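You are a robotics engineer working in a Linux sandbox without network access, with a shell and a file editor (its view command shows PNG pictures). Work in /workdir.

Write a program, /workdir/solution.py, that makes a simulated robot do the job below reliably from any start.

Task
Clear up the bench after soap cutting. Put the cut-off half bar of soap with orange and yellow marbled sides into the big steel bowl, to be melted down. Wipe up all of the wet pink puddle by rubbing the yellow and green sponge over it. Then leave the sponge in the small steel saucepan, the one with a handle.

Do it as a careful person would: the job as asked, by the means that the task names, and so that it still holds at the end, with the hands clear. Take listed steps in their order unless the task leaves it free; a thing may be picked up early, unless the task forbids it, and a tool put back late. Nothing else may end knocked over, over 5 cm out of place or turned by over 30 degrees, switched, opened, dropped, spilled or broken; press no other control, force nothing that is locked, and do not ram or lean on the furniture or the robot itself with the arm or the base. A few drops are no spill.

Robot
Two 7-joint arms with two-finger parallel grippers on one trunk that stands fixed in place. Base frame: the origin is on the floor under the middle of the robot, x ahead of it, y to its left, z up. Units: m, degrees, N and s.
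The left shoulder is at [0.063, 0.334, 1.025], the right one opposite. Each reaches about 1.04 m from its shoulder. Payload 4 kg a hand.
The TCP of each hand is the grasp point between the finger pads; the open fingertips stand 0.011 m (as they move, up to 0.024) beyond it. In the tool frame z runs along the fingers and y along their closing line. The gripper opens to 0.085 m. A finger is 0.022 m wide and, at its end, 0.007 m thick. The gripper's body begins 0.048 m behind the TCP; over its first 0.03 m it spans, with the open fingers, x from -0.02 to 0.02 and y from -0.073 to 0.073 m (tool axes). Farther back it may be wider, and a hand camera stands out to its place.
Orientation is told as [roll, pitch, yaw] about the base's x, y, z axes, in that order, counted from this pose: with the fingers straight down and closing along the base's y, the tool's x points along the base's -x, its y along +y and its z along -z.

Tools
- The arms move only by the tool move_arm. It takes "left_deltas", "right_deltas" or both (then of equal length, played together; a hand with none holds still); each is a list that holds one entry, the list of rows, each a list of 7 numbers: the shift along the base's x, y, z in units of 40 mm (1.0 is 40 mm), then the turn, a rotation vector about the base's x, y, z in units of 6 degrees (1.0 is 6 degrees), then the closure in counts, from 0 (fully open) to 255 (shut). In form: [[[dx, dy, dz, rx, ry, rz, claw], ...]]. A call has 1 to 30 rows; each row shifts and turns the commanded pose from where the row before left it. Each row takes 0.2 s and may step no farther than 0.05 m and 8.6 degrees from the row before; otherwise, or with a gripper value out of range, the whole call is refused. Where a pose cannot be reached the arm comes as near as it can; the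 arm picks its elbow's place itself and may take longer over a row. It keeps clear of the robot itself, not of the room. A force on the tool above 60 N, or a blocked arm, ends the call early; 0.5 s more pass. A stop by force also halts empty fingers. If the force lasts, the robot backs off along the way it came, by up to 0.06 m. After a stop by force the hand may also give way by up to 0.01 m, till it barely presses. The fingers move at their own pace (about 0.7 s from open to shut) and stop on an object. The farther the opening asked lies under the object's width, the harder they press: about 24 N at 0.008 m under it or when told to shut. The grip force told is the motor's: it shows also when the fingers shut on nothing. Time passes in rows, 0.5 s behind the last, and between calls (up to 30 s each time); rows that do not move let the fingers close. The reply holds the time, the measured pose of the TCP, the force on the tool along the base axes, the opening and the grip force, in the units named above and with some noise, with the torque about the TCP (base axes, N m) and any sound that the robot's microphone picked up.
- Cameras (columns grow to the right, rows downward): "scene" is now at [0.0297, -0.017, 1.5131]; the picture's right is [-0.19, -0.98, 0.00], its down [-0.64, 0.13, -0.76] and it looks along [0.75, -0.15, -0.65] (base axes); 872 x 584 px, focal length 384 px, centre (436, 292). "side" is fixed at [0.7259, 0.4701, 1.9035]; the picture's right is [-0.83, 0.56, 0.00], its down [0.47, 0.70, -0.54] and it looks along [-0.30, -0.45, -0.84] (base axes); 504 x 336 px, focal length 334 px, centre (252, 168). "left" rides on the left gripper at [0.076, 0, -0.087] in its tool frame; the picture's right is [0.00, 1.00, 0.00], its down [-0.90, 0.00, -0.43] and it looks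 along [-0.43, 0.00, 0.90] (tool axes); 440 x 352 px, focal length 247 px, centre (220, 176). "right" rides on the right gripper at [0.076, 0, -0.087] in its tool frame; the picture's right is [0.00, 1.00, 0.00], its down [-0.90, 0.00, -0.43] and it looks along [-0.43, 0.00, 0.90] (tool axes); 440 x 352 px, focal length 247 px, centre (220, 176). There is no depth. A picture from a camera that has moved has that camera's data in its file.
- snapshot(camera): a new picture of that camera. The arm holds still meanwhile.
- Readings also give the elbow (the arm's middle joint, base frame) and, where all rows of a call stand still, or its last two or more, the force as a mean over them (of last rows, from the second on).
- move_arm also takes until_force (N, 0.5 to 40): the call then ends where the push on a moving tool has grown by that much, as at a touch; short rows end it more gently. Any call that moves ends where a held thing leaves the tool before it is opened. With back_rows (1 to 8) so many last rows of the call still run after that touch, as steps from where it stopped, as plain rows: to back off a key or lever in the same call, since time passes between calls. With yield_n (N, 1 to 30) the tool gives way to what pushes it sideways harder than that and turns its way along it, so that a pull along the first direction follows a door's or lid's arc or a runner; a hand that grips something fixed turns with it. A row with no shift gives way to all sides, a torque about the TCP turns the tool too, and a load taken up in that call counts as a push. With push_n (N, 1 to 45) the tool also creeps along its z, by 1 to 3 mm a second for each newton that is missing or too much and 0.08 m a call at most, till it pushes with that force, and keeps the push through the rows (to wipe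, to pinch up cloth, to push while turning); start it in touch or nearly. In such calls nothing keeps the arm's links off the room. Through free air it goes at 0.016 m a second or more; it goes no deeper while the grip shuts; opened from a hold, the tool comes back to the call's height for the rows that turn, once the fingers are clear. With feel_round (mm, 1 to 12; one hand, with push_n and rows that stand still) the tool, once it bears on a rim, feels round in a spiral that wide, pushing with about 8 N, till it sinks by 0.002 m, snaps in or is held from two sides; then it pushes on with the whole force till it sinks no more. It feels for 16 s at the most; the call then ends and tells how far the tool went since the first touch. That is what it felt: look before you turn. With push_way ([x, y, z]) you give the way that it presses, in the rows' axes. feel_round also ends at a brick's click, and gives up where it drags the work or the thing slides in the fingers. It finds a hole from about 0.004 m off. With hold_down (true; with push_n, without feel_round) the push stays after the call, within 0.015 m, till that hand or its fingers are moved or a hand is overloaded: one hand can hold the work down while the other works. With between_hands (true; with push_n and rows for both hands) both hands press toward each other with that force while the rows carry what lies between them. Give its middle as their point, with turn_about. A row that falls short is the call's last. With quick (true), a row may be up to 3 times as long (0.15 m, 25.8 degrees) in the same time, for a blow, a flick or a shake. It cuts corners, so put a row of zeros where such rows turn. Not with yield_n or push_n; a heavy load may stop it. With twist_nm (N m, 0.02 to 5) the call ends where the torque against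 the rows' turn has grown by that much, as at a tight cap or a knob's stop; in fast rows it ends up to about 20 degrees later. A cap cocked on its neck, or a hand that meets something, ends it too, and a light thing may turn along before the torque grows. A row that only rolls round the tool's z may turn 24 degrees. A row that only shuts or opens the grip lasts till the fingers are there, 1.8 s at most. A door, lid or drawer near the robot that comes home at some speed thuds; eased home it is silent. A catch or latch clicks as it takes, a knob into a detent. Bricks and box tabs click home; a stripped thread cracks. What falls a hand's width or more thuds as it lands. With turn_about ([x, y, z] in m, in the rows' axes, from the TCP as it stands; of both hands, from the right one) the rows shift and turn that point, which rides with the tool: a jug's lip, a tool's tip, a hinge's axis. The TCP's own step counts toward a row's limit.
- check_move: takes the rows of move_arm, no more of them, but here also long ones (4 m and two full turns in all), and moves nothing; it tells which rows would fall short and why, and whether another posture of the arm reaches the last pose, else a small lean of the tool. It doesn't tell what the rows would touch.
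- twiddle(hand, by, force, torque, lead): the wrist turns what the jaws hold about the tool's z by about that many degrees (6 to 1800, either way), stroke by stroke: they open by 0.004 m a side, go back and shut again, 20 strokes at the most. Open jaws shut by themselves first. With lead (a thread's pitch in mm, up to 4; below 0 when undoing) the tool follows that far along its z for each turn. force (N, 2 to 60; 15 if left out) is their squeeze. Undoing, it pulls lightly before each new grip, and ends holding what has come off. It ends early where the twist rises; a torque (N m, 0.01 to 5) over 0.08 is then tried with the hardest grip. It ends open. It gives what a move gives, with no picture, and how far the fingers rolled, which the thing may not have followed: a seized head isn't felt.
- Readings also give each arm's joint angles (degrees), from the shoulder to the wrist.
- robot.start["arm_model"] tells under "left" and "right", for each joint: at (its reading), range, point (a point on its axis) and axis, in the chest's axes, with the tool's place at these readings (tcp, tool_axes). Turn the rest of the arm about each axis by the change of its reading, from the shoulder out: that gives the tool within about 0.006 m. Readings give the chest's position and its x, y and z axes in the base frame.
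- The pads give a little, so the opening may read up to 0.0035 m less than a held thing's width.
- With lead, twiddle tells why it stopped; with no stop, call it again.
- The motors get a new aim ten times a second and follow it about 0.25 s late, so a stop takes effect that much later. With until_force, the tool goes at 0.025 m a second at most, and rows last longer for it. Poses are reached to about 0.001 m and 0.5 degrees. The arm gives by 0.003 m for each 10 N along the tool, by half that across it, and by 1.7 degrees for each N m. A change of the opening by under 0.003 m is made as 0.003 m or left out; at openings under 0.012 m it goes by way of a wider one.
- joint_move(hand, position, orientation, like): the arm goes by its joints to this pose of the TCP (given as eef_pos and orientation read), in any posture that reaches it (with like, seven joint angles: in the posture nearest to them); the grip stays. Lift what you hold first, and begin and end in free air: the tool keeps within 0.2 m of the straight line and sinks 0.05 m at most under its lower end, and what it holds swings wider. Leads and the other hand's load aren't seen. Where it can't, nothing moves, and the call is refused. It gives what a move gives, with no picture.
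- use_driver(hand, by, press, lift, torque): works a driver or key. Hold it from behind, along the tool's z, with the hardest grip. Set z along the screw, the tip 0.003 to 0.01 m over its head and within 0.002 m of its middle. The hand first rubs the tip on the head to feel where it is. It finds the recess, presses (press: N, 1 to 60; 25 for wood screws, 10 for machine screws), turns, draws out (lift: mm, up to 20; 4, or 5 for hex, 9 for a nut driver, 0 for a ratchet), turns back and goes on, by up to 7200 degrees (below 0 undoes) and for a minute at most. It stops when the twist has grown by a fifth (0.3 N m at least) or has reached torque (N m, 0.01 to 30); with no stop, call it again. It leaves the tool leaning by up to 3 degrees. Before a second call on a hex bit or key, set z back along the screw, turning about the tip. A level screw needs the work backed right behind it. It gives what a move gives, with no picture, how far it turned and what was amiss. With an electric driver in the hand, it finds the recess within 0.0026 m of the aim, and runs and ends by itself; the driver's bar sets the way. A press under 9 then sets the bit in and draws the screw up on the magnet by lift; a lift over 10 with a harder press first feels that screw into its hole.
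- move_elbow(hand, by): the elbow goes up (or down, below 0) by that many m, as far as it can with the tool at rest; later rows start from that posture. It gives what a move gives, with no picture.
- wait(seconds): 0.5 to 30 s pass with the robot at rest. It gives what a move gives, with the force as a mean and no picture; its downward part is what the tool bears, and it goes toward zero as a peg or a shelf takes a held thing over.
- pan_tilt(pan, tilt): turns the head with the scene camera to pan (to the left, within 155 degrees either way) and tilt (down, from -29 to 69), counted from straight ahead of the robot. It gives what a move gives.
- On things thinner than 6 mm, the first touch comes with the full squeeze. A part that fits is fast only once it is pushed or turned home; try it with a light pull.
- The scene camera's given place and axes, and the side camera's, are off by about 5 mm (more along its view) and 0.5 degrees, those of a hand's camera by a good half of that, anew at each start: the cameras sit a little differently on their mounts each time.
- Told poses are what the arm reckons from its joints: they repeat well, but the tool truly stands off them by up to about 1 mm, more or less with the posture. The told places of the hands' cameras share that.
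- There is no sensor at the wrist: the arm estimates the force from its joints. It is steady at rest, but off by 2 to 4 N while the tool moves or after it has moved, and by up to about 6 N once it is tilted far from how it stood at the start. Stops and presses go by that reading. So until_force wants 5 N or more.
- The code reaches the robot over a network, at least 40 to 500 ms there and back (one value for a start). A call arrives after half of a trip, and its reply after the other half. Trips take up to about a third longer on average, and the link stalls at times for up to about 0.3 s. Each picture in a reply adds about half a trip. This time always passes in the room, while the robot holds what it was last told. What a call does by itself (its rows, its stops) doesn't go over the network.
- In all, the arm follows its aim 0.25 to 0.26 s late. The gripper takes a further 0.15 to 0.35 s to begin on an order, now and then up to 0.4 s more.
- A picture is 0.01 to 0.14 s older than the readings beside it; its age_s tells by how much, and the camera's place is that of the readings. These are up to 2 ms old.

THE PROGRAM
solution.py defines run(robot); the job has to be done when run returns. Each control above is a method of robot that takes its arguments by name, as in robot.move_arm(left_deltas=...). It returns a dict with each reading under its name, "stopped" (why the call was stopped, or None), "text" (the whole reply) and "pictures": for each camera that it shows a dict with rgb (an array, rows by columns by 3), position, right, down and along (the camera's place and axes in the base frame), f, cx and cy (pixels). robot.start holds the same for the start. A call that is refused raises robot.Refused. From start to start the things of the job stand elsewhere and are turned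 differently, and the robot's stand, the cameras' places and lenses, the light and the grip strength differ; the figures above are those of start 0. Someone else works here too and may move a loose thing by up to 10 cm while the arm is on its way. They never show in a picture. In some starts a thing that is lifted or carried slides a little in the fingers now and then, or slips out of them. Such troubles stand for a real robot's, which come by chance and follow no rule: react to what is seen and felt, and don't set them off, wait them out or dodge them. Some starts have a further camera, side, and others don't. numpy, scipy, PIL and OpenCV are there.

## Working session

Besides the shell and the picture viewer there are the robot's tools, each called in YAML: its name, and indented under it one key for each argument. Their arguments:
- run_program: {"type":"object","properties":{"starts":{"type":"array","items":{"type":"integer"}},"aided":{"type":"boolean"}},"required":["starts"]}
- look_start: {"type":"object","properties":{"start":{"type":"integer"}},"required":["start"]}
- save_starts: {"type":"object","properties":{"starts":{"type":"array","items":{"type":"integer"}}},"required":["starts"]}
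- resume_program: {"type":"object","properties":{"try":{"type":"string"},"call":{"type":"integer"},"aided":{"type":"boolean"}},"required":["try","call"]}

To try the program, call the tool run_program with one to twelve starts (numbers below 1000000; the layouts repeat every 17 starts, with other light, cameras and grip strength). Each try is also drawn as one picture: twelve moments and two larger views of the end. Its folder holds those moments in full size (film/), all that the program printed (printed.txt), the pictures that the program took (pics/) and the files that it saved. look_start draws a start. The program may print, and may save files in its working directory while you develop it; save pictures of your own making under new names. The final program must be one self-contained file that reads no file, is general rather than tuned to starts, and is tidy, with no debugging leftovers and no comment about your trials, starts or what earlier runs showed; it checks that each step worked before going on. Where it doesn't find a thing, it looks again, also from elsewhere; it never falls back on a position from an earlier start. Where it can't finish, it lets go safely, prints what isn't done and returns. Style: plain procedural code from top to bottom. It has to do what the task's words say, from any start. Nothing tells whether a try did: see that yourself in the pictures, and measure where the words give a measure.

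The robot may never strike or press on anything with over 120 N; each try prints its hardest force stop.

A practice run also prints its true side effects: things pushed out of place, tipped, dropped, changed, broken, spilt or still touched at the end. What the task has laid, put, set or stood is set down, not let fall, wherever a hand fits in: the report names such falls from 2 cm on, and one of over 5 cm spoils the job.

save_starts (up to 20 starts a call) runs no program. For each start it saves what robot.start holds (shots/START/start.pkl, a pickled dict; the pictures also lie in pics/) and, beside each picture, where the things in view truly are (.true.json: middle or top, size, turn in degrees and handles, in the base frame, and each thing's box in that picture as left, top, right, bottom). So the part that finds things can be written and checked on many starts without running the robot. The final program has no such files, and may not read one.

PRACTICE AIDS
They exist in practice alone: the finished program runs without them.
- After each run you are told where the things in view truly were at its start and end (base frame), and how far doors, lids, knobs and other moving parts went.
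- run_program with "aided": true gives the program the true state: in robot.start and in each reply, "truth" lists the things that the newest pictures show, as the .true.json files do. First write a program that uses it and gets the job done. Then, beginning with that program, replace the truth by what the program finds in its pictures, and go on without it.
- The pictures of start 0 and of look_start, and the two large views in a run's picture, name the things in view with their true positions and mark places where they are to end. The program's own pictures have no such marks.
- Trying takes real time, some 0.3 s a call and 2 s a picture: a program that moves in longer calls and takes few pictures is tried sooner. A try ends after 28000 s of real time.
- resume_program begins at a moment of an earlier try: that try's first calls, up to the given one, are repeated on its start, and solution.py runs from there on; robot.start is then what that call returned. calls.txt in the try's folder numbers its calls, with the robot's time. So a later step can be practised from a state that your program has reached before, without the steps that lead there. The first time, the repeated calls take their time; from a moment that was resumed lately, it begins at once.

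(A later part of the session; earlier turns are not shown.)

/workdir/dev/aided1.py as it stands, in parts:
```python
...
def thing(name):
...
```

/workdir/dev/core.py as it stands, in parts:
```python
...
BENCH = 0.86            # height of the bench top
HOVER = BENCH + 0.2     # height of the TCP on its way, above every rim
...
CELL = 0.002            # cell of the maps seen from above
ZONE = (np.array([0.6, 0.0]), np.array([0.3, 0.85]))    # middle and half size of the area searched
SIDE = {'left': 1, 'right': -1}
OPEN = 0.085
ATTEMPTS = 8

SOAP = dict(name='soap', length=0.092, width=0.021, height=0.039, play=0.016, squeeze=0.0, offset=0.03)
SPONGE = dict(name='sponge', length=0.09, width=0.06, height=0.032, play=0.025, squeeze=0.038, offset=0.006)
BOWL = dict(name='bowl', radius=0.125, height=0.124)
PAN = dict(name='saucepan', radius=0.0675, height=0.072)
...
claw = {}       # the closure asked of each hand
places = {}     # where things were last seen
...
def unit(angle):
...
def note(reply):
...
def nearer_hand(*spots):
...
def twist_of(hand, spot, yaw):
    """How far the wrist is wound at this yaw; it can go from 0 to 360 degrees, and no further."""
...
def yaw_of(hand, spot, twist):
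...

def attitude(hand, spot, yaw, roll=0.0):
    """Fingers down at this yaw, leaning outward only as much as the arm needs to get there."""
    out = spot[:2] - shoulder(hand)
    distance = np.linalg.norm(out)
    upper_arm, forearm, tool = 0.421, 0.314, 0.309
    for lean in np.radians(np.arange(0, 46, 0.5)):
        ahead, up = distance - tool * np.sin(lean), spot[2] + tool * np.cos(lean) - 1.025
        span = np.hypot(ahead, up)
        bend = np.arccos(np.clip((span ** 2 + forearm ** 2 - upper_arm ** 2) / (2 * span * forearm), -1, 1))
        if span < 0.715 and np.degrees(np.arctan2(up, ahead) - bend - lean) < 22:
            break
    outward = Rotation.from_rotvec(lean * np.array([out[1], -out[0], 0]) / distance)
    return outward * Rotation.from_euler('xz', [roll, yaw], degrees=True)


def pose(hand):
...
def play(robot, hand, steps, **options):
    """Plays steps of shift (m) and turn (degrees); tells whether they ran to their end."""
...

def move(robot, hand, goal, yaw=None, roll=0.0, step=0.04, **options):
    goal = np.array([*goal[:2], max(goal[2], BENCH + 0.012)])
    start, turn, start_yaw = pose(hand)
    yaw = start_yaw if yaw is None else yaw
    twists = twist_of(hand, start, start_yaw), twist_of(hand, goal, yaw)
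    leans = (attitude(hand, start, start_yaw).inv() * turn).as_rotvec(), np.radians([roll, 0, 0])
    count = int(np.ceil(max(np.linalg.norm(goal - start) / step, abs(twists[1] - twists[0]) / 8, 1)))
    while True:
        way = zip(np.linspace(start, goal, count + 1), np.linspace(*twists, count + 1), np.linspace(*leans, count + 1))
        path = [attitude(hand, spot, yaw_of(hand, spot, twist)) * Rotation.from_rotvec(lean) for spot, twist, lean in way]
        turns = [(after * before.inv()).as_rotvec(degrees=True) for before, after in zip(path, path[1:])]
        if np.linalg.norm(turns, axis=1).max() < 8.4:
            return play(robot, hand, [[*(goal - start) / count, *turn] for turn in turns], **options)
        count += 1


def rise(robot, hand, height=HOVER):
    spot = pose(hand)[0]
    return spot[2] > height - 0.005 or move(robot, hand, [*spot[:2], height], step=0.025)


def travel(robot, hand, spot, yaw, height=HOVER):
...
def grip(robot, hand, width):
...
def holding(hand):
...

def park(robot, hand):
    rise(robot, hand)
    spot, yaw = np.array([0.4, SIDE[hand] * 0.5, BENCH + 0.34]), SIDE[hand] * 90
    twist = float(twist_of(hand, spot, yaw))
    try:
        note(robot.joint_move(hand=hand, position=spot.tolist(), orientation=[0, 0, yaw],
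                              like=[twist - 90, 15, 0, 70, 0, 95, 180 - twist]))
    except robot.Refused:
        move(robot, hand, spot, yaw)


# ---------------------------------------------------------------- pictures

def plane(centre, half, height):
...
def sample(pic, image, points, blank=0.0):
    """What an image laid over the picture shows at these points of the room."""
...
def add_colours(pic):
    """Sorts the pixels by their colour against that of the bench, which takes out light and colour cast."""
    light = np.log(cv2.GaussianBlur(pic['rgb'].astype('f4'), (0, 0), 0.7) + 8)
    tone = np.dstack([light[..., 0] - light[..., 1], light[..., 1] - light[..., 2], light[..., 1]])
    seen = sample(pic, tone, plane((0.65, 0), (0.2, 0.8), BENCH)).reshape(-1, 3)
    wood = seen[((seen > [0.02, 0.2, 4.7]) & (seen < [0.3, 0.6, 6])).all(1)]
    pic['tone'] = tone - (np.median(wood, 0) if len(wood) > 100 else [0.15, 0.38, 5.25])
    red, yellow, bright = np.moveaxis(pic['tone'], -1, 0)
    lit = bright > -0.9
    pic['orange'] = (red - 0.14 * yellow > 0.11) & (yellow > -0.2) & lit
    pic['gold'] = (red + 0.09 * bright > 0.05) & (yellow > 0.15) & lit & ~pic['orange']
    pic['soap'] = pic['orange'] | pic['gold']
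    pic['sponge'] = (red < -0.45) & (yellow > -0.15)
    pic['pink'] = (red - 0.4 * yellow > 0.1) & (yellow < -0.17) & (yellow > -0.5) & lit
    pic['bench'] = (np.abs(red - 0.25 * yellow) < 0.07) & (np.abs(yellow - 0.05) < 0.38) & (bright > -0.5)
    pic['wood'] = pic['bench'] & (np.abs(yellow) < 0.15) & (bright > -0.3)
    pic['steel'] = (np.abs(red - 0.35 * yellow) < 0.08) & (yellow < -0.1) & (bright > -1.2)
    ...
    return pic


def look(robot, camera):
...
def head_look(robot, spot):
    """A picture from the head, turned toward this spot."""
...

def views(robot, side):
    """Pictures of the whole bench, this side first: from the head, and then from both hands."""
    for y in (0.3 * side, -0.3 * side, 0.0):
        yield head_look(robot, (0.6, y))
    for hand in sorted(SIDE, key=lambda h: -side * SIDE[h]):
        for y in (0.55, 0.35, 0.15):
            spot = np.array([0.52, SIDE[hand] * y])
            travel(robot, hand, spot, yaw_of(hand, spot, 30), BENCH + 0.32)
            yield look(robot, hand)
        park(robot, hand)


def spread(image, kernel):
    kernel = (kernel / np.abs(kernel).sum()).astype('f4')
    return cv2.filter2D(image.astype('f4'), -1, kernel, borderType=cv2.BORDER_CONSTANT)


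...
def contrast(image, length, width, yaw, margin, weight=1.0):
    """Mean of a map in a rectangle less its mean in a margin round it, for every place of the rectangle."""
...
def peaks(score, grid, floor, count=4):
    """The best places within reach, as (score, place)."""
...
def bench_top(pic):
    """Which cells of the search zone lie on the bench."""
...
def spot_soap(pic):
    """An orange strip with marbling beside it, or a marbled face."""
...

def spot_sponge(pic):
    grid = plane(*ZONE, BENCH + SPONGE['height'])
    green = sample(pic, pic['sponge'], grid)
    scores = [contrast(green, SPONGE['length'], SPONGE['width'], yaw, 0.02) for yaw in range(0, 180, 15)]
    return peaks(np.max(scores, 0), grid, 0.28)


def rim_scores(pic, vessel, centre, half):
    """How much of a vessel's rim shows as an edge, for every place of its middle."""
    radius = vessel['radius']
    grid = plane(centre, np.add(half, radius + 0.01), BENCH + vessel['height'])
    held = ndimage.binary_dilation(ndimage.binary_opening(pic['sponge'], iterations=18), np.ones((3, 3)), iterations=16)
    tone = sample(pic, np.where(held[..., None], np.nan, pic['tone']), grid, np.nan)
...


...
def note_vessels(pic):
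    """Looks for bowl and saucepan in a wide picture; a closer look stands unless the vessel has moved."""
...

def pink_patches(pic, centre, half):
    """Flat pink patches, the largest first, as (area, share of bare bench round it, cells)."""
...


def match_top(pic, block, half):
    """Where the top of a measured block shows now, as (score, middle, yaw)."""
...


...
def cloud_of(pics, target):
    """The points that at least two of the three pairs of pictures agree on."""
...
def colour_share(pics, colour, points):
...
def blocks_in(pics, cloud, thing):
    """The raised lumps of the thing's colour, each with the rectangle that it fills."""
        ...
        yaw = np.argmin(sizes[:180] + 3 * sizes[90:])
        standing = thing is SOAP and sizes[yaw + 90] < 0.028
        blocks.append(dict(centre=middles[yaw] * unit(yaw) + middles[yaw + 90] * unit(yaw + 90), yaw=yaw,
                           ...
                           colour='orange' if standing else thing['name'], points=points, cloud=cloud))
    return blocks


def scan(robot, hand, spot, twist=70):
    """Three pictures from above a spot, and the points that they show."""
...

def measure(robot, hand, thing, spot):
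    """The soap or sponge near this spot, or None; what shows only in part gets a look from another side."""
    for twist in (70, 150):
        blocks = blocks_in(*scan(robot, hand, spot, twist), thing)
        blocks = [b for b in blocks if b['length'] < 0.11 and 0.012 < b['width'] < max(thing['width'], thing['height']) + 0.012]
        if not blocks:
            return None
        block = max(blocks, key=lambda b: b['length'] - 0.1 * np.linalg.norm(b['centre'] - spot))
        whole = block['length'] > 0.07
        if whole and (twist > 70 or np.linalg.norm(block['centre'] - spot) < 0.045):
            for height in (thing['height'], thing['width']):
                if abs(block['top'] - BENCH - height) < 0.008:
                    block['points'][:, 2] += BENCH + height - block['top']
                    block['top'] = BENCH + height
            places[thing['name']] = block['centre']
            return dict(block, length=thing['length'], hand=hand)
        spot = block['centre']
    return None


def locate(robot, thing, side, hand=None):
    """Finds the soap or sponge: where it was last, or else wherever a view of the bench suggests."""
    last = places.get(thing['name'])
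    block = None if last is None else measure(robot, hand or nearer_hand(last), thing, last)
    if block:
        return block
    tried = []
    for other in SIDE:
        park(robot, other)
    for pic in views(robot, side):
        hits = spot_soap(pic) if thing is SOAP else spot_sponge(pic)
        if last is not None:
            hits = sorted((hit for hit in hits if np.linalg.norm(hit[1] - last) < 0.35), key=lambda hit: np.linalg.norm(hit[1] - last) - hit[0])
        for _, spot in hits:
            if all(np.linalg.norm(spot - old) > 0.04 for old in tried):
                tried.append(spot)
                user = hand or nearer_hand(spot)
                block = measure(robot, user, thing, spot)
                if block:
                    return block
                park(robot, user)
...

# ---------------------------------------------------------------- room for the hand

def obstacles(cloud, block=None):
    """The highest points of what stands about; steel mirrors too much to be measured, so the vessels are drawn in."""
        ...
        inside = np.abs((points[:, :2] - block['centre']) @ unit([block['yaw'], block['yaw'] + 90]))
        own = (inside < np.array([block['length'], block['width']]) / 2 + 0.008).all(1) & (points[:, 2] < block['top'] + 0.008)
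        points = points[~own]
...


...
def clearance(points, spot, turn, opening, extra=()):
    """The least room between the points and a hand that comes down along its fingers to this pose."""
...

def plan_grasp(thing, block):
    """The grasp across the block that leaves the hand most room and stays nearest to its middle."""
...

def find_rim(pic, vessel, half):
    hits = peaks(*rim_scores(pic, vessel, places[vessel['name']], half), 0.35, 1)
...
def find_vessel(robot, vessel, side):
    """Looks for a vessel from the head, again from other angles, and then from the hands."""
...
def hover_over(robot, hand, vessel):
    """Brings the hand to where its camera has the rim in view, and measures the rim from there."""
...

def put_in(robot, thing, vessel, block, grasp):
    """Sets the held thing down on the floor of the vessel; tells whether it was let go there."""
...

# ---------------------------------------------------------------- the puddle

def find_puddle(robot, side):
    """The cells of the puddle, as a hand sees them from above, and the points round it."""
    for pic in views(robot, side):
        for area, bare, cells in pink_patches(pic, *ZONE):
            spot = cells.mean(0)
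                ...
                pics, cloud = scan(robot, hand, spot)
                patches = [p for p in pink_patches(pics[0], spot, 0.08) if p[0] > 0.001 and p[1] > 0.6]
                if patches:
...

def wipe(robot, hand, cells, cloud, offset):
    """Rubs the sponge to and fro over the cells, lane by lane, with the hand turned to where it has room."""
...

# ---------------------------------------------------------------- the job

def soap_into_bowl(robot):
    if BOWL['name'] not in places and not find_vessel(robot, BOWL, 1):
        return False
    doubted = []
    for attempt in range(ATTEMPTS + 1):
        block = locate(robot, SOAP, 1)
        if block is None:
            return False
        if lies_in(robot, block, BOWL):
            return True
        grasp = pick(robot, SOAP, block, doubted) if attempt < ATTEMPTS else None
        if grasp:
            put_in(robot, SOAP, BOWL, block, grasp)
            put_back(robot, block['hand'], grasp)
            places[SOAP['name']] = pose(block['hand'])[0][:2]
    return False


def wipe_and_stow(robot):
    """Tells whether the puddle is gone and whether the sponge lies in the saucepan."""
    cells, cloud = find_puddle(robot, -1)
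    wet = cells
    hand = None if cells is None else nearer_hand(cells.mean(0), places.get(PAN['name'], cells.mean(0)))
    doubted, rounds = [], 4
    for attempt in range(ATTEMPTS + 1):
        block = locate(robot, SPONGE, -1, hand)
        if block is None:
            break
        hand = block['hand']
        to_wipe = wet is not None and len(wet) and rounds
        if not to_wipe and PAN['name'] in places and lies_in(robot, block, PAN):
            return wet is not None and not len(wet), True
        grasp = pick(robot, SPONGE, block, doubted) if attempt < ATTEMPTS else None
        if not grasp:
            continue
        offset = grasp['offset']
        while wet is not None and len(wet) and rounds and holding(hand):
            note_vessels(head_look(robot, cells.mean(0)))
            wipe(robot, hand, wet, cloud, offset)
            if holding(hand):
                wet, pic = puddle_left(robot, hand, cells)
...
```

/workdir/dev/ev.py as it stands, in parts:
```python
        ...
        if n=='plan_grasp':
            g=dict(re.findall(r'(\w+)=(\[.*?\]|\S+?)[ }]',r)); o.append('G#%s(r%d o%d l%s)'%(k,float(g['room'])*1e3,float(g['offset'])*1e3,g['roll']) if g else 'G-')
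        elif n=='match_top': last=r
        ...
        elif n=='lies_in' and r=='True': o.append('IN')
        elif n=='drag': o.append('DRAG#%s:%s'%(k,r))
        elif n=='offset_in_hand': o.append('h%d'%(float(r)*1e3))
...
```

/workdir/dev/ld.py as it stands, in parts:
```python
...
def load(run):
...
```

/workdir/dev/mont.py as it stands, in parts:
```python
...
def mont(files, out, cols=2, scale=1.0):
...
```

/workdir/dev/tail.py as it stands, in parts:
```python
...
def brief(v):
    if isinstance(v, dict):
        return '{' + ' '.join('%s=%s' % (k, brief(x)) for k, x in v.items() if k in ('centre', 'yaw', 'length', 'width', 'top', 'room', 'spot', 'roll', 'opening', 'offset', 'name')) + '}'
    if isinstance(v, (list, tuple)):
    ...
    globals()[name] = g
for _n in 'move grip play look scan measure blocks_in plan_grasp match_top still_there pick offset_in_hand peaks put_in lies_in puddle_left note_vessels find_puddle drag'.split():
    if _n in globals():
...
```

View /workdir/dev/m1.png

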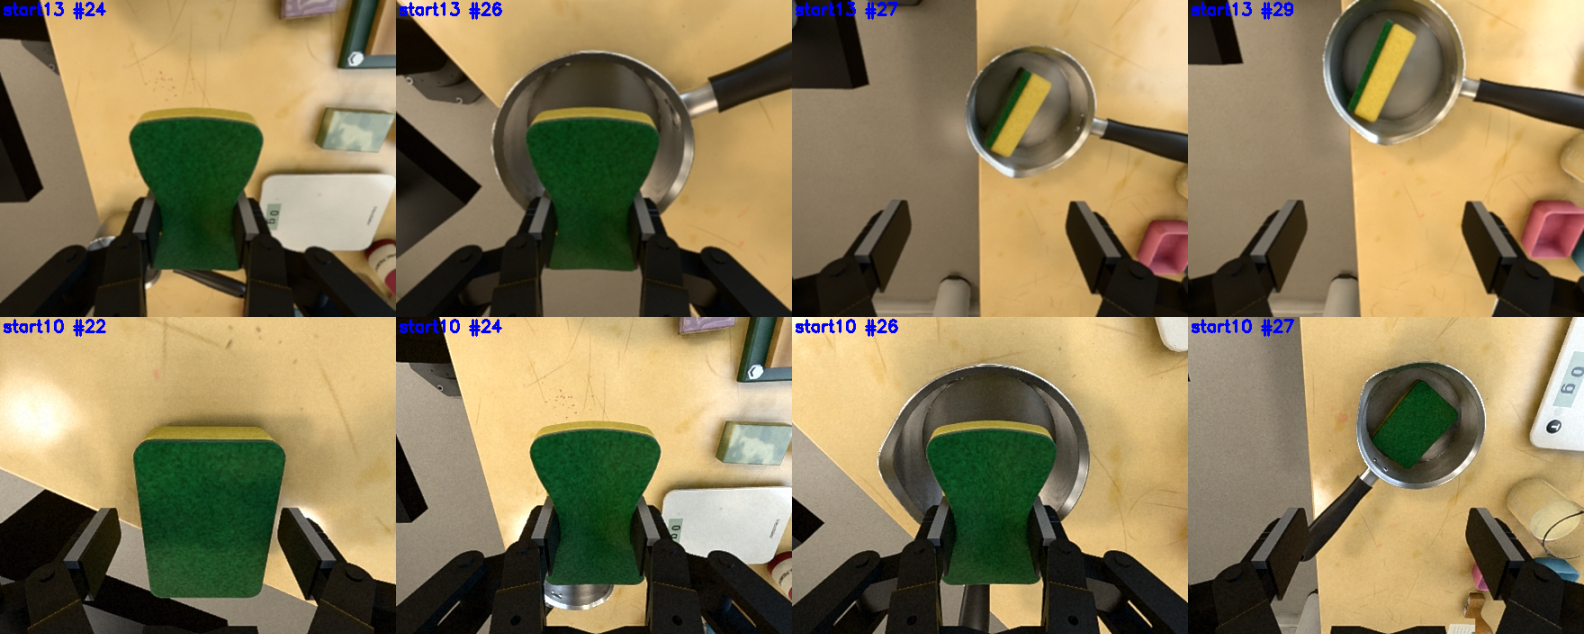

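```bash
cd /workdir/dev; cat > h.py <<'E'
import sys,pickle,glob,cv2,numpy as np
from mont import mont
import core
from core import *
def shots(run): return pickle.load(open('/workdir/runs/%s/shots.pkl'%run,'rb'))
def pic(S,i): return add_colours(dict(S[i][1]))
def proj(p,P):
    Q=np.asarray(P)-p['position']; z=Q@p['along']
    return np.stack([p['cx']+p['f']*(Q@p['right'])/z,p['cy']+p['f']*(Q@p['down'])/z],-1)
def hmap(Q,c,half=.14,grow=0):
    g=plane(c,half,0); ij=np.round((Q[:,:2]-g[0,0,:2])/CELL).astype(int); ok=(ij>=0).all(1)&(ij<g.shape[0]).all(1)
    Hm=np.full(g.shape[:2],-1.); np.maximum.at(Hm,(ij[ok,1],ij[ok,0]),Q[ok,2]-BENCH)
    if grow: Hm=cv2.dilate(Hm,np.ones((2,2)))
    col=cv2.applyColorMap(np.clip((Hm+.01)/.13*255,0,255).astype('u1'),cv2.COLORMAP_TURBO); col[Hm<-.5]=255
    return cv2.transpose(col)[::-1,::-1]
def top(p,c,z,half=.14): return cv2.transpose(sample(p,p['rgb'],plane(c,half,z)).astype('u1')[...,::-1])[::-1,::-1]
def target(S,i):
    a,b,c=[np.array(S[k][2][S[k][0]+'_eef_pos'])[:2] for k in(i-2,i-1,i)]
    m=(a+b)/2; return m-(c-m)/9
E
cat > t8.py <<'E'
from h import *
ims=[]
for run,i,th in [('014_start4',5,SOAP),('014_start13',5,SOAP),('014_start14',5,SOAP),('014_start20',5,SOAP),('014_start4',25,SPONGE),('014_start14',31,SPONGE),('014_start20',20,SPONGE),('013_start0',16,None)]:
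    S=shots(run); P=[pic(S,k) for k in(i-2,i-1,i)]; c=target(S,i); cl=cloud_of(P,c)
    b=blocks_in(P,cl,th)[0] if th else None
    ims+=[top(P[0],c,BENCH+.035),hmap(cl,c),hmap(obstacles(cl,b),c,grow=1)]
mont(ims,'m1.png',6,1.8)
S=shots('014_start13'); p=pic(S,27); print(p['tone'][125,250],p['tone'][100,265])
for run,i in(('014_start10',22),('014_start4',27),('014_start14',33),('014_start20',22)):
    p=pic(shots(run),i); col=p['tone'][100:170,220]; k=np.argmax(col[:,0]<-.45); print(np.round(col[k-7],2),np.round(col[k-25],2))
E
python3 t8.py
```

```text
[-0.02327402  0.4596771  -0.01942682] [-0.03163011  0.40021884  0.01804256]
[-0.02  0.59 -0.25] [-0.01  0.19 -0.48]
[ 0.03  0.46 -0.04] [ 0.06  0.07 -0.95]
[ 0.07  0.56 -0.11] [ 0.11  0.22 -0.38]
[ 0.02  0.56 -0.12] [ 0.07  0.39 -0.63]
```

View /workdir/dev/m1.png

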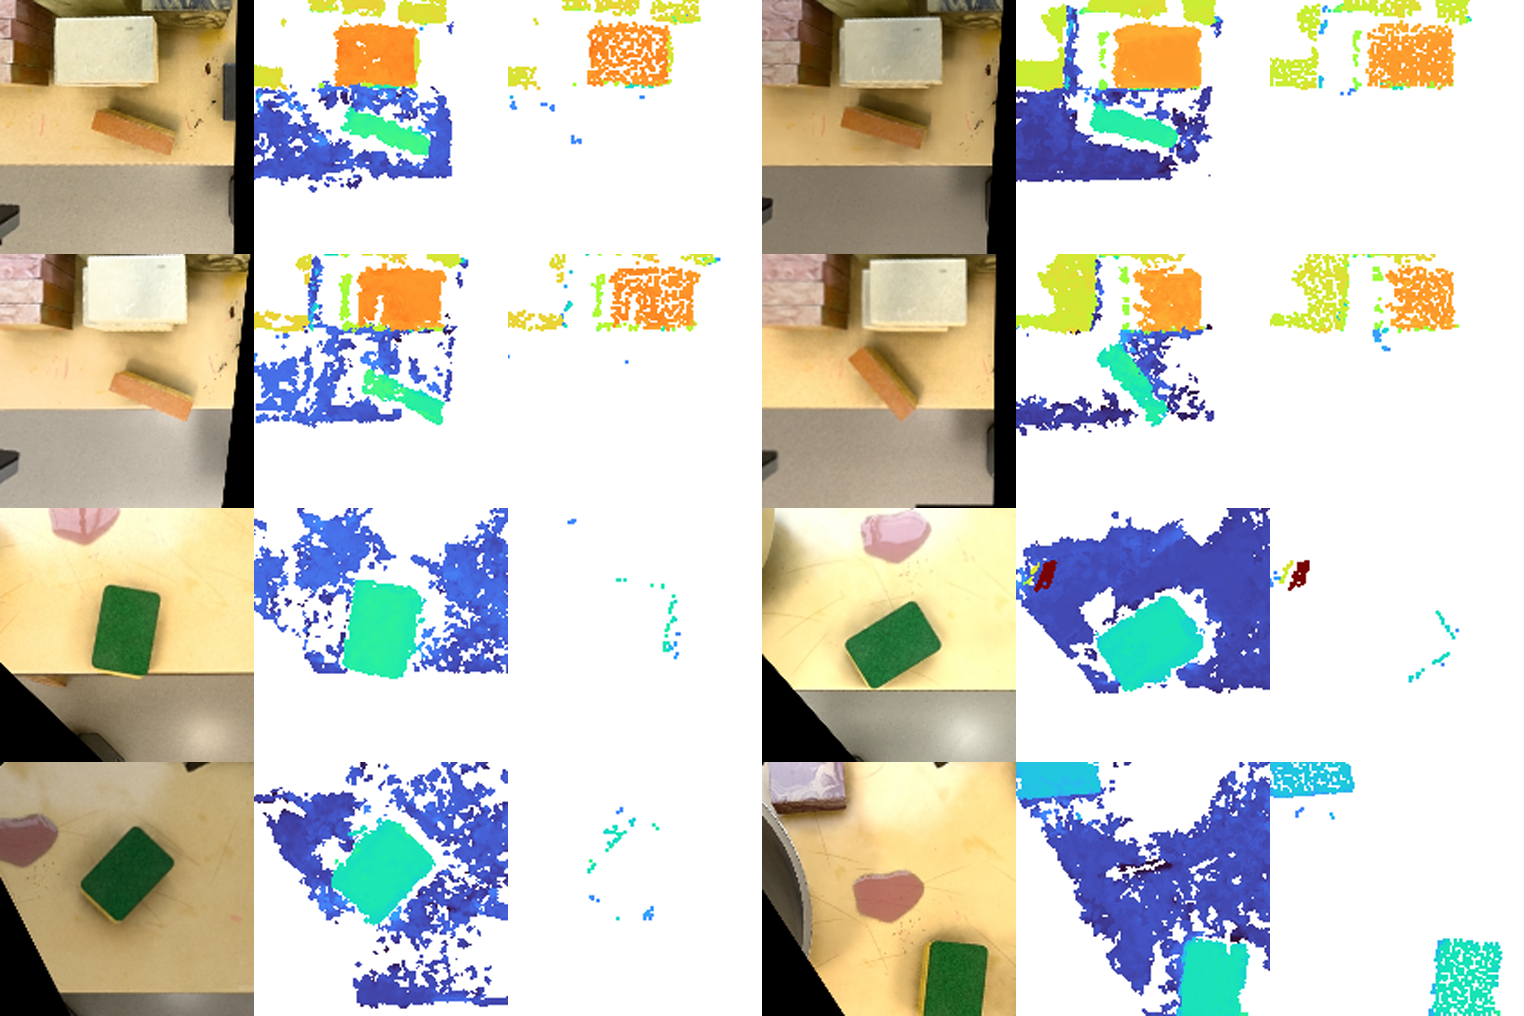

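```bash
cd /workdir/dev; python3 - <<'E'
s=open('core.py').read()
def rep(a,b,n=1):
    global s
    assert s.count(a)>=1,a
    s=s.replace(a,b)
def between(a,b,new):
    global s
    i=s.index(a); j=s.index(b,i); s=s[:i]+new+s[j:]

between("SOAP = dict","BOWL = dict",'''# sides: those across the length; skin: the colour of one face; play: opening to spare; squeeze: share of the width asked
SOAP = dict(name='soap', length=0.092, sides=(0.021, 0.039), skin='orange', play=0.016, squeeze=0.0, offset=0.036)
SPONGE = dict(name='sponge', length=0.09, sides=(0.06, 0.032), skin='green', play=0.026, squeeze=0.65, offset=0.012)
''')
rep("def attitude(hand, spot, yaw, roll=0.0):","def attitude(hand, spot, yaw, tilt=(0, 0)):")
rep('''"""Fingers down at this yaw, leaning outward only as much as the arm needs to get there."""''','''"""Fingers down at this yaw and tilt, leaning outward only as much as the arm needs to get there."""''')
rep("return outward * Rotation.from_euler('xz', [roll, yaw], degrees=True)","return outward * Rotation.from_euler('z', yaw, degrees=True) * Rotation.from_rotvec([*tilt, 0], degrees=True)")
between("def move(","def rise(",'''def move(robot, hand, goal, yaw=None, tilt=(0, 0), step=0.04, **options):
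    """A straight move of the TCP; tells whether it ran to its end."""
    goal = np.array([*goal[:2], max(goal[2], BENCH + 0.012)])
    start, turn, start_yaw = pose(hand)
    twists = twist_of(hand, start, start_yaw), twist_of(hand, goal, start_yaw if yaw is None else yaw)
    tilts = (attitude(hand, start, start_yaw).inv() * turn).as_rotvec(degrees=True)[:2], tilt
    count = int(np.ceil(max(np.linalg.norm(goal - start) / step, abs(twists[1] - twists[0]) / 8, 1)))
    while True:
        way = zip(*(np.linspace(*ends, count + 1) for ends in ((start, goal), twists, tilts)))
        path = [attitude(hand, spot, yaw_of(hand, spot, twist), lean) for spot, twist, lean in way]
        turns = [(after * before.inv()).as_rotvec(degrees=True) for before, after in zip(path, path[1:])]
        if np.linalg.norm(turns, axis=1).max() < 8.4:
            return play(robot, hand, [[*(goal - start) / count, *turn] for turn in turns], **options)
        count += 1


''')
between("def park(","# ---------------------------------------------------------------- pictures",'''def rest_spot(hand):
    return np.array([0.4, SIDE[hand] * 0.5, BENCH + 0.34])


def unfold(robot, hand):
    """Brings the arm into its working posture, elbow up and wrist free to turn."""
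    twist = float(twist_of(hand, rest_spot(hand), SIDE[hand] * 90))
    note(robot.joint_move(hand=hand, position=rest_spot(hand).tolist(), orientation=[0, 0, SIDE[hand] * 90],
                          like=[twist - 90, 15, 0, 70, 0, 95, 180 - twist]))


def park(robot):
    """Both hands go up and aside, out of the head's view."""
    for hand in SIDE:
        if np.linalg.norm(pose(hand)[0] - rest_spot(hand)) > 0.02:
            rise(robot, hand)
            move(robot, hand, rest_spot(hand), SIDE[hand] * 90)


''')
rep("    pic['sponge'] = (red < -0.45) & (yellow > -0.15)\n","    pic['green'] = (red < -0.45) & (yellow > -0.15)\n    pic['sponge'] = pic['green'] | ((yellow + 0.5 * bright > 0.28) & (red < 0.12)) | ((red < -0.15) & (yellow > 0.2))\n")
between("def views(","def spread(",'''def views(robot, side):
    """Pictures of the whole bench, this side first: from the head, and then from the hands."""
    for y in (0.3 * side, -0.3 * side, 0.0):
        park(robot)
        yield head_look(robot, (0.6, y))
    for hand in sorted(SIDE, key=lambda h: -side * SIDE[h]):
        for y in (0.55, 0.35, 0.15):
            park(robot)
            spot = np.array([0.52, SIDE[hand] * y])
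            travel(robot, hand, spot, yaw_of(hand, spot, 30), BENCH + 0.32)
            yield look(robot, hand)


''')
between("def spot_sponge","def rim_scores",'''def spot_sponge(pic):
    """A green rectangle, or a yellow one with some green."""
    grid = plane(*ZONE, BENCH + 0.032)
    top = ndimage.binary_dilation(bench_top(pic), iterations=25)
    colour = top * sample(pic, 0.6 * pic['sponge'] + 0.4 * pic['green'], grid)
    return peaks(np.max([contrast(colour, 0.09, 0.06, yaw, 0.02) for yaw in range(0, 180, 15)], 0), grid, 0.25)


''')
rep("ndimage.binary_opening(pic['sponge'], iterations=18)","ndimage.binary_opening(pic['green'], iterations=18)")
between("def pink_patches","def match_top",'''def pink_patches(pics, centre, half):
    """The flat pink patches that any of the pictures show, largest first, as (area, share of bare bench round it, cells)."""
    grid = plane(centre, half, BENCH)
    pink, bench = (np.max([sample(pic, pic[colour], grid) for pic in pics], 0) for colour in ('pink', 'bench'))
    pink = ndimage.binary_fill_holes(ndimage.binary_closing(pink > 0.5, iterations=2))
    labels = ndimage.label(ndimage.binary_opening(pink))[0]
    found = []
    for label in 1 + np.flatnonzero(np.bincount(labels.ravel())[1:] > 8):
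        distance = ndimage.distance_transform_edt(labels != label) * CELL
        cells = grid[labels == label][:, :2]
        found.append((len(cells) * CELL ** 2, bench[(distance > 0.005) & (distance < 0.015)].mean(), cells))
    return sorted(found, key=lambda patch: -patch[0])


''')
between("        standing = thing is SOAP","    return blocks",'''        plain = colour_share(pics, thing['skin'], points).mean() > 0.6
        blocks.append(dict(centre=middles[yaw] * unit(yaw) + middles[yaw + 90] * unit(yaw + 90), yaw=yaw,
                           length=sizes[yaw], width=sizes[yaw + 90], top=np.percentile(points[:, 2], 80),
                           colour=thing['skin' if plain else 'name'], points=points, cloud=cloud, pic=pics[0]))
''')
between("def measure(","# ---------------------------------------------------------------- room",'''def measure(robot, hand, thing, spot):
    """The soap or sponge near this spot, or None; what shows only in part gets a look from other sides."""
    for twist in (70, 160, 250):
        blocks = blocks_in(*scan(robot, hand, spot, twist), thing)
        blocks = [b for b in blocks if b['length'] < 0.11 and 0.012 < b['width'] < np.hypot(*thing['sides']) + 0.006]
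        if not blocks:
            return None
        block = max(blocks, key=lambda b: b['length'] - 0.1 * np.linalg.norm(b['centre'] - spot))
        if block['length'] > 0.075 and (twist > 70 or np.linalg.norm(block['centre'] - spot) < 0.045):
            height = max(thing['sides'], key=lambda side: abs(side - block['width']))
            error = block['top'] - BENCH - height
            if abs(error) < 0.008:
                block.update(top=BENCH + height, points=block['points'] - [0, 0, error])
            places[thing['name']] = block['centre']
            return dict(block, length=thing['length'], height=height, hand=hand)
        spot = block['centre']
    return None


def locate(robot, thing, side, hand=None):
    """Finds the soap or sponge: where it was last, or else wherever a view of the bench suggests."""
    last = places.get(thing['name'])
    block = None if last is None else measure(robot, hand or nearer_hand(last), thing, last)
    if block:
        return block
    tried = []
    for pic in views(robot, side):
        hits = spot_soap(pic) if thing is SOAP else spot_sponge(pic)
        if last is not None:
            hits = [(score - np.linalg.norm(spot - last), spot) for score, spot in hits if np.linalg.norm(spot - last) < 0.35]
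        for _, spot in sorted(hits, key=lambda hit: -hit[0]):
            if all(np.linalg.norm(spot - old) > 0.04 for old in tried):
                tried.append(spot)
                park(robot)
                block = measure(robot, hand or nearer_hand(spot), thing, spot)
                if block:
                    return block
    return None


''')
rep("block['width']]) / 2 + 0.008).all(1)","block['width']]) / 2 + 0.014).all(1)")
between("def plan_grasp","def find_rim",'''def top_at(block, spot):
    under = block['points'][np.abs((block['points'][:, :2] - spot) @ unit(block['yaw'])) < 0.015]
    return np.percentile(under[:, 2], 80) if len(under) else block['top']


def plan_grasp(thing, block):
    """The grasp across the block that leaves the hand room and is most upright and nearest to the middle."""
    hand = block['hand']
    points = obstacles(block['cloud'], block)
    points = points[np.linalg.norm(points[:, :2] - block['centre'], axis=1) < 0.17]
    opening = min(block['width'] + thing['play'], OPEN)
    tilts = [(roll, pitch) for roll in (0, -6, 6, -12, 12, -18, 18) for pitch in (0, -20, 20)]
    grasps = []
    for yaw in (block['yaw'], block['yaw'] + 180):
        twist = twist_of(hand, block['centre'], yaw)
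        for offset in np.linspace(-thing['offset'], thing['offset'], 9) if 12 < twist < 348 else []:
            spot = block['centre'] - offset * unit(yaw)
            top = top_at(block, spot)
            for tilt in tilts if thing is SOAP else tilts[:3]:
                dips = np.abs(np.sin(np.radians(tilt))) * [opening / 2 + 0.007, 0.011]
                tips = max(top - 0.021, BENCH + 0.005 + dips.sum())
                if tilt[0] == 0 or tips + dips[0] < top - 0.005:
                    turn = attitude(hand, np.array([*spot, top]), yaw, tilt)
                    back = turn.apply([0, 0, 1])
                    goal = np.array([*spot, tips + 0.01]) + 0.013 * back
                    room = clearance(points, goal, turn, opening)
                    merit = min(room, 0.005) - 5 * offset ** 2 - np.abs(tilt) @ [0.0004, 0.0003] - 1e-5 * abs(twist - 110)
                    grasps.append(dict(merit=merit, room=room, spot=goal, yaw=yaw, tilt=tilt, back=back, opening=opening,
                                       offset=offset, hang=goal[2] - top + block['height']))
    return max(grasps, key=lambda grasp: grasp['merit'])


def plan_slide(thing, block, points):
    """The shortest free way over the bench to a place where the fingers fit round the block."""
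    hand, centre, size = block['hand'], block['centre'], np.array([block['length'], block['width']]) / 2
    axes = unit([block['yaw'], block['yaw'] + 90])
    in_way = points[points[:, 2] > block['top'] - block['height'] + 0.008][:, :2]
    grid = plane(*ZONE, BENCH)[..., :2]
    off_bench = cKDTree(grid[~bench_top(block['wide'])])

    def gap(spot):
        return np.sort((np.abs((in_way - spot) @ axes) - size).max(1))[:4].mean()

    slides = []
    for shift in (distance * unit(angle) for distance in (0.02, 0.04, 0.06, 0.08) for angle in range(0, 360, 15)):
        free = all(gap(centre + part * shift) > min(gap(centre), 0.004) - 0.002 for part in (0.25, 0.5, 0.75, 1))
        if free and off_bench.query(centre + shift)[0] > 0.025:
            rooms = []
            for yaw in (block['yaw'], block['yaw'] + 180):
                for offset in (-0.6 * thing['offset'], 0, 0.6 * thing['offset']):
                    spot = np.array([*(centre + shift + offset * unit(yaw)), BENCH + max(block['height'], 0.026) + 0.002])
                    rooms.append(clearance(points, spot, attitude(hand, spot, yaw), min(block['width'] + thing['play'], OPEN)))
            slides.append((min(max(rooms), 0.008) - 0.1 * np.linalg.norm(shift), shift))
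    return max(slides, key=lambda slide: slide[0])[1] if slides else None


# ---------------------------------------------------------------- picking and placing

def slide_clear(robot, thing, block):
    """Presses the shut fingertips on a block that is hemmed in and draws it into the open."""
    hand, centre = block['hand'], block['centre']
    behind = scan(robot, hand, centre, 250)[1]
    park(robot)
    block = dict(block, wide=head_look(robot, centre))
    note_vessels(block['wide'])
    points = obstacles(np.vstack([block['cloud'], behind]), block)
    shift = plan_slide(thing, block, points)
    if shift is None:
        return
    presses = []
    for offset in (0, -0.012, 0.012):
        tip = np.array([*(centre + offset * unit(block['yaw'])), 0.0])
        tip[2] = top_at(block, tip[:2])
        for twist in range(30, 331, 20):
            for tilt in ((0, 0), (-20, 0), (20, 0), (0, -20), (0, 20)):
                yaw = yaw_of(hand, tip, twist)
                turn = attitude(hand, tip, yaw, tilt)
                back = turn.apply([0, 0, 1])
                room = min(clearance(points, tip + 0.024 * back + [*part * shift, 0], turn, 0) for part in (0, 0.5, 1))
                presses.append((min(room, 0.004) - 0.2 * abs(offset) - 0.0002 * np.abs(tilt).sum(), tip + 0.024 * back, yaw, tilt, back))
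    _, spot, yaw, tilt, back = max(presses, key=lambda press: press[0])
    above = spot + 0.07 * back
    travel(robot, hand, above[:2], yaw, max(HOVER, above[2]))
    grip(robot, hand, 0)
    move(robot, hand, above, yaw, tilt, step=0.025)
    move(robot, hand, spot - 0.012 * back, yaw, tilt, step=0.006, until_force=5)
    if pose(hand)[0][2] < spot[2] + 0.01:
        count = int(np.ceil(np.linalg.norm(shift) / 0.005))
        play(robot, hand, [[0] * 6] * 2 + [[*shift / count, 0, 0, 0, 0]] * count, push_n=5, push_way=[0, 0, -1])
        places[thing['name']] = centre + shift
    move(robot, hand, pose(hand)[0] + 0.07 * back, yaw, tilt, step=0.02)


def still_there(robot, block):
    score, centre, yaw = match_top(look(robot, block['hand']), block, 0.04)
    along, across = np.abs((centre - block['centre']) @ unit([block['yaw'], block['yaw'] + 90]))
    return score > 0.25 and along < 0.01 and across < 0.006 and abs(yaw - block['yaw']) < 10


def pick(robot, thing, block, failed):
    """Takes the block and lifts it; gives the grasp, or None. Failed lists where and why earlier picks ended."""
    hand = block['hand']
    grasp = plan_grasp(thing, block)
    spot, yaw, tilt, back = (grasp[key] for key in ('spot', 'yaw', 'tilt', 'back'))
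    before = [reason for place, reason in failed if np.linalg.norm(block['centre'] - place) < 0.005]
    if (grasp['room'] < -0.003 or 'blocked' in before) and before.count('slid') < 2:
        failed.append((block['centre'], 'slid'))
        slide_clear(robot, thing, block)
        return None
    above = spot + back * 0.075
    travel(robot, hand, above[:2], yaw, max(HOVER, above[2]))
    grip(robot, hand, grasp['opening'])
    for goal, options in ((above, dict(step=0.025)), (spot, dict(step=0.01, until_force=7))):
        move(robot, hand, goal, yaw, tilt, **options)
        blocked = pose(hand)[0][2] > goal[2] + 0.008
        if blocked or not ('gone' in before or still_there(robot, block)):
            failed.append((block['centre'], 'blocked' if blocked else 'gone'))
            move(robot, hand, above, yaw, tilt, step=0.02)
            return None
    grip(robot, hand, thing['squeeze'] * block['width'])
    if not holding(hand):
        grip(robot, hand, grasp['opening'])
    if move(robot, hand, above, yaw, tilt, step=0.015):
        rise(robot, hand)
    return grasp if holding(hand) else None


def offset_in_hand(pic, block, grasp):
    """How far ahead of the TCP the middle of the held block sits, judged by its end nearest to the camera."""
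    spot, turn, _ = pose(block['hand'])
    along = np.arange(-0.09, 0.02, 0.001)
    line = spot + turn.apply([[a, 0, block['height'] - grasp['hang'] - 0.003] for a in along])
    seen = ndimage.binary_opening(sample(pic, pic[block['colour']], line[None])[0] > 0.5, iterations=4)
    offset = along[seen.argmax()] + block['length'] / 2
    return offset if seen.any() and abs(offset - grasp['offset']) < 0.025 else grasp['offset']


''')
between("def put_in(","# ---------------------------------------------------------------- the puddle",'''def put_in(robot, vessel, block, grasp):
    """Sets the held block down on the floor of the vessel; tells whether it was let go there."""
    hand = block['hand']
    floor = BENCH + 0.005 + grasp['hang']
    tilt = (0, grasp['tilt'][1] / 2)
    for attempt in range(4):
        pic = hover_over(robot, hand, vessel)
        if pic is None or not holding(hand):
            return False
        centre, yaw = places[vessel['name']], pose(hand)[2]
        spot = centre - np.clip(offset_in_hand(pic, block, grasp), -0.03, 0.018) * unit(yaw)
        move(robot, hand, [*spot, HOVER + 0.01], yaw, tilt)
        move(robot, hand, [*spot, floor + vessel['height'] + 0.015], yaw, tilt, step=0.02)
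        if vessel is PAN and attempt < 3:
            seen = find_rim(look(robot, hand), vessel, 0.04)
            if seen is None or np.linalg.norm(seen - centre) > 0.008:
                continue
        if not holding(hand):
            return False
        touched = not move(robot, hand, [*spot, floor - 0.025], yaw, tilt, step=0.008, until_force=5)
        height = pose(hand)[0][2]
        if not holding(hand):
            return False
        if touched and height < floor + 0.025:
            if vessel is PAN:
                move(robot, hand, [*spot, max(height + 0.004, BENCH + 0.048)], yaw, tilt)
            grip(robot, hand, min(block['width'] + 0.024, 0.081))
            move(robot, hand, [*spot, HOVER], yaw, step=0.015)
            return True
    return False


def lies_in(block, vessel):
    """Whether the block lies inside the rim, as the picture taken of the block shows it."""
    name = vessel['name']
    if name not in places or np.linalg.norm(block['centre'] - places[name]) > vessel['radius'] + 0.1:
        return False
    centre = find_rim(block['pic'], vessel, 0.12)
    if centre is not None:
        places[name] = centre
    inside = np.linalg.norm(block['centre'] - places[name]) < 0.7 * vessel['radius']
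    return inside and block['top'] < BENCH + vessel['height'] + 0.01


def put_back(robot, hand, grasp):
    """Sets what the hand still holds down where it was taken from."""
    if holding(hand):
        above = grasp['spot'] + 0.075 * grasp['back']
        travel(robot, hand, above[:2], grasp['yaw'])
        move(robot, hand, above, grasp['yaw'], grasp['tilt'], step=0.025)
        move(robot, hand, grasp['spot'] - 0.015 * grasp['back'], grasp['yaw'], grasp['tilt'], step=0.008, until_force=5)
        grip(robot, hand, grasp['opening'])
        move(robot, hand, above, grasp['yaw'], grasp['tilt'], step=0.02)


''')
rep("pink_patches(pic, *ZONE)","pink_patches([pic], *ZONE)")
rep("pink_patches(pics[0], spot, 0.08)","pink_patches(pics, spot, 0.08)")
between("def wipe(","# ---------------------------------------------------------------- the job",'''def wipe(robot, hand, cells, points, offset, hang):
    """Rubs the sponge to and fro over the cells, lane by lane, with the hand turned to where it has room."""
    plans = []
    for twist in range(30, 331, 15):
        yaw = yaw_of(hand, cells.mean(0), twist)
        axes = unit([yaw, yaw + 90])
        low, high = (cells @ axes).min(0), (cells @ axes).max(0)
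        spare = max((high[0] - low[0] + 0.024 - SPONGE['length']) / 2, 0)
        lanes = (low[0] + high[0]) / 2 - offset + np.linspace(-spare, spare, 1 + int(np.ceil(2 * spare / 0.05)))
        middle, stroke = (low[1] + high[1]) / 2, max(high[1] - low[1], 0.05)
        spots = [np.array([*axes @ [lane, middle + s * stroke], BENCH + hang]) for lane in lanes for s in (-0.5, 0, 0.5)]
        sponge = (offset - 0.045, offset + 0.045, 0, 0.033, -hang)
        room = min(clearance(points, spot, attitude(hand, spot, yaw), 0.044, [sponge]) for spot in spots)
        plans.append((min(room, 0.015) - 0.002 * len(lanes) - 1e-5 * abs(twist - 110), yaw, spots[::3], stroke))
    _, yaw, starts, stroke = max(plans, key=lambda plan: plan[0])
    count = int(np.ceil(stroke / 0.011))
    ahead = np.array([*unit(yaw + 90), 0, 0, 0, 0]) * stroke / count
    if not travel(robot, hand, starts[0][:2], yaw):
        return
    for start in starts:
        if not (move(robot, hand, start + [0, 0, 0.027], yaw, step=0.025) and holding(hand)):
            return
        move(robot, hand, start - [0, 0, 0.012], yaw, step=0.004, until_force=5)
        if pose(hand)[0][2] > start[2] + 0.024:
            return
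        for _ in range(2):
            if not (holding(hand) and play(robot, hand, [[0] * 6] * 2 + [ahead] * count + [-ahead] * count, push_n=7)):
                return
        move(robot, hand, [*pose(hand)[0][:2], start[2] + 0.027], yaw, step=0.01)


def puddle_left(robot, hand, cells):
    """The cells in and round the puddle that are still pink, and the hand's picture of them."""
    spot = cells.mean(0)
    yaw = yaw_of(hand, spot, 110)
    travel(robot, hand, spot + 0.06 * unit(yaw), yaw, HOVER + 0.05)
    pics = [look(robot, hand), head_look(robot, spot)]
    note_vessels(pics[1])
    near = cKDTree(cells)
    wet = [patch for pic in pics for _, bare, patch in pink_patches([pic], spot, 0.09) if bare > 0.6 and near.query(patch)[0].min() < 0.015]
    return np.vstack(wet + [np.zeros((0, 2))]), pics[0]


''')
s=s[:s.index("def soap_into_bowl")]+'''def soap_into_bowl(robot):
    if BOWL['name'] not in places and not find_vessel(robot, BOWL, 1):
        return False
    failed, hand = [], None
    for attempt in range(ATTEMPTS + 1):
        block = locate(robot, SOAP, 1, hand)
        if block is None:
            return False
        if lies_in(block, BOWL):
            return True
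        hand = block['hand']
        grasp = pick(robot, SOAP, block, failed) if attempt < ATTEMPTS else None
        if grasp:
            put_in(robot, BOWL, block, grasp)
            put_back(robot, hand, grasp)
            places[SOAP['name']] = pose(hand)[0][:2]
    return False


def wipe_and_stow(robot):
    """Tells whether the puddle is gone and whether the sponge lies in the saucepan."""
    if PAN['name'] not in places:
        find_vessel(robot, PAN, -1)
    cells, cloud = find_puddle(robot, -1)
    wet, wiped, rounds = cells, False, 0 if cells is None else 4
    hand = None if cells is None else nearer_hand(cells.mean(0), places.get(PAN['name'], cells.mean(0)))
    failed = []
    for attempt in range(ATTEMPTS + 1):
        block = locate(robot, SPONGE, -1, hand)
        if block is None:
            break
        if lies_in(block, PAN) and (wiped or not rounds):
            return wiped, True
        hand = block['hand']
        grasp = pick(robot, SPONGE, block, failed) if attempt < ATTEMPTS else None
        if not grasp:
            continue
        offset = grasp['offset']
        while rounds and not wiped and holding(hand):
            note_vessels(head_look(robot, cells.mean(0)))
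            wipe(robot, hand, wet, obstacles(cloud, block), offset, grasp['hang'])
            if holding(hand):
                wet, pic = puddle_left(robot, hand, cells)
                wiped, rounds, offset = not len(wet), rounds - 1, offset_in_hand(pic, block, grasp)
        if holding(hand) and PAN['name'] in places:
            put_in(robot, PAN, block, grasp)
        put_back(robot, hand, grasp)
        places[SPONGE['name']] = pose(hand)[0][:2]
    return wiped, False


def run(robot):
    note(robot.start)
    places.clear()
    claw.update(left=0, right=0)
    for hand in SIDE:
        unfold(robot, hand)
    for y in (-0.3, 0.3):
        note_vessels(head_look(robot, (0.6, y)))
    if not soap_into_bowl(robot):
        print('Not done: the soap is not in the bowl.')
    wiped, stowed = wipe_and_stow(robot)
    if not wiped:
        print('Not done: the puddle is not wiped up.')
    if not stowed:
        print('Not done: the sponge is not in the saucepan.')
    park(robot)
'''
open('core.py','w').write(s)
t=open('tail.py').read()
t=t.replace("'spot', 'roll',","'spot', 'tilt',").replace("find_puddle drag","find_puddle slide_clear plan_slide")
open('tail.py','w').write(t)
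e=open('ev.py').read()
e=e.replace("g['roll']","g['tilt']").replace("n=='drag'","n=='plan_slide'")
open('ev.py','w').write(e)
E
cat core.py tail.py > ../solution.py; cat > t9.py <<'E'
from h import *
import time
for run,i,th in [('014_start4',5,SOAP),('014_start13',5,SOAP),('014_start13',29,SPONGE),('014_start14',31,SPONGE),('014_start20',20,SPONGE)]:
    S=shots(run); P=[pic(S,k) for k in(i-2,i-1,i)]; c=target(S,i); cl=cloud_of(P,c)
    for b in blocks_in(P,cl,th):
        b=dict(b,hand=S[i][0],height=th['sides'][1]); t=time.time(); g=plan_grasp(th,b)
        print({k:np.round(b[k],3).tolist() for k in('centre','length','width','top')},b['colour'],round(g['room'],3),g['offset'],g['tilt'],round(time.time()-t,1))
S=shots('014_start13')
for i in (17,30): print(spot_sponge(pic(S,i)))
E
python3 t9.py
```

```text
{'centre': [0.444, 0.457], 'length': 0.088, 'width': 0.021, 'top': 0.901} orange 0.005 0.0 (-6, 0) 0.1
{'centre': [0.45, 0.45], 'length': 0.087, 'width': 0.021, 'top': 0.897} orange 0.003 0.009000000000000001 (-6, 0) 0.1
{'centre': [0.445, -0.464], 'length': 0.088, 'width': 0.028, 'top': 0.933} sponge 0.002 0.0 (0, 0) 0.0
{'centre': [0.547, -0.139], 'length': 0.089, 'width': 0.061, 'top': 0.892} green 0.042 0.0 (0, 0) 0.0
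{'centre': [0.54, -0.276], 'length': 0.087, 'width': 0.06, 'top': 0.894} green 0.006 0.006000000000000002 (0, 0) 0.0
[(np.float32(0.8179139), array([ 0.438, -0.18 ]))]
[(np.float32(0.72907734), array([ 0.442, -0.47 ]))]
```

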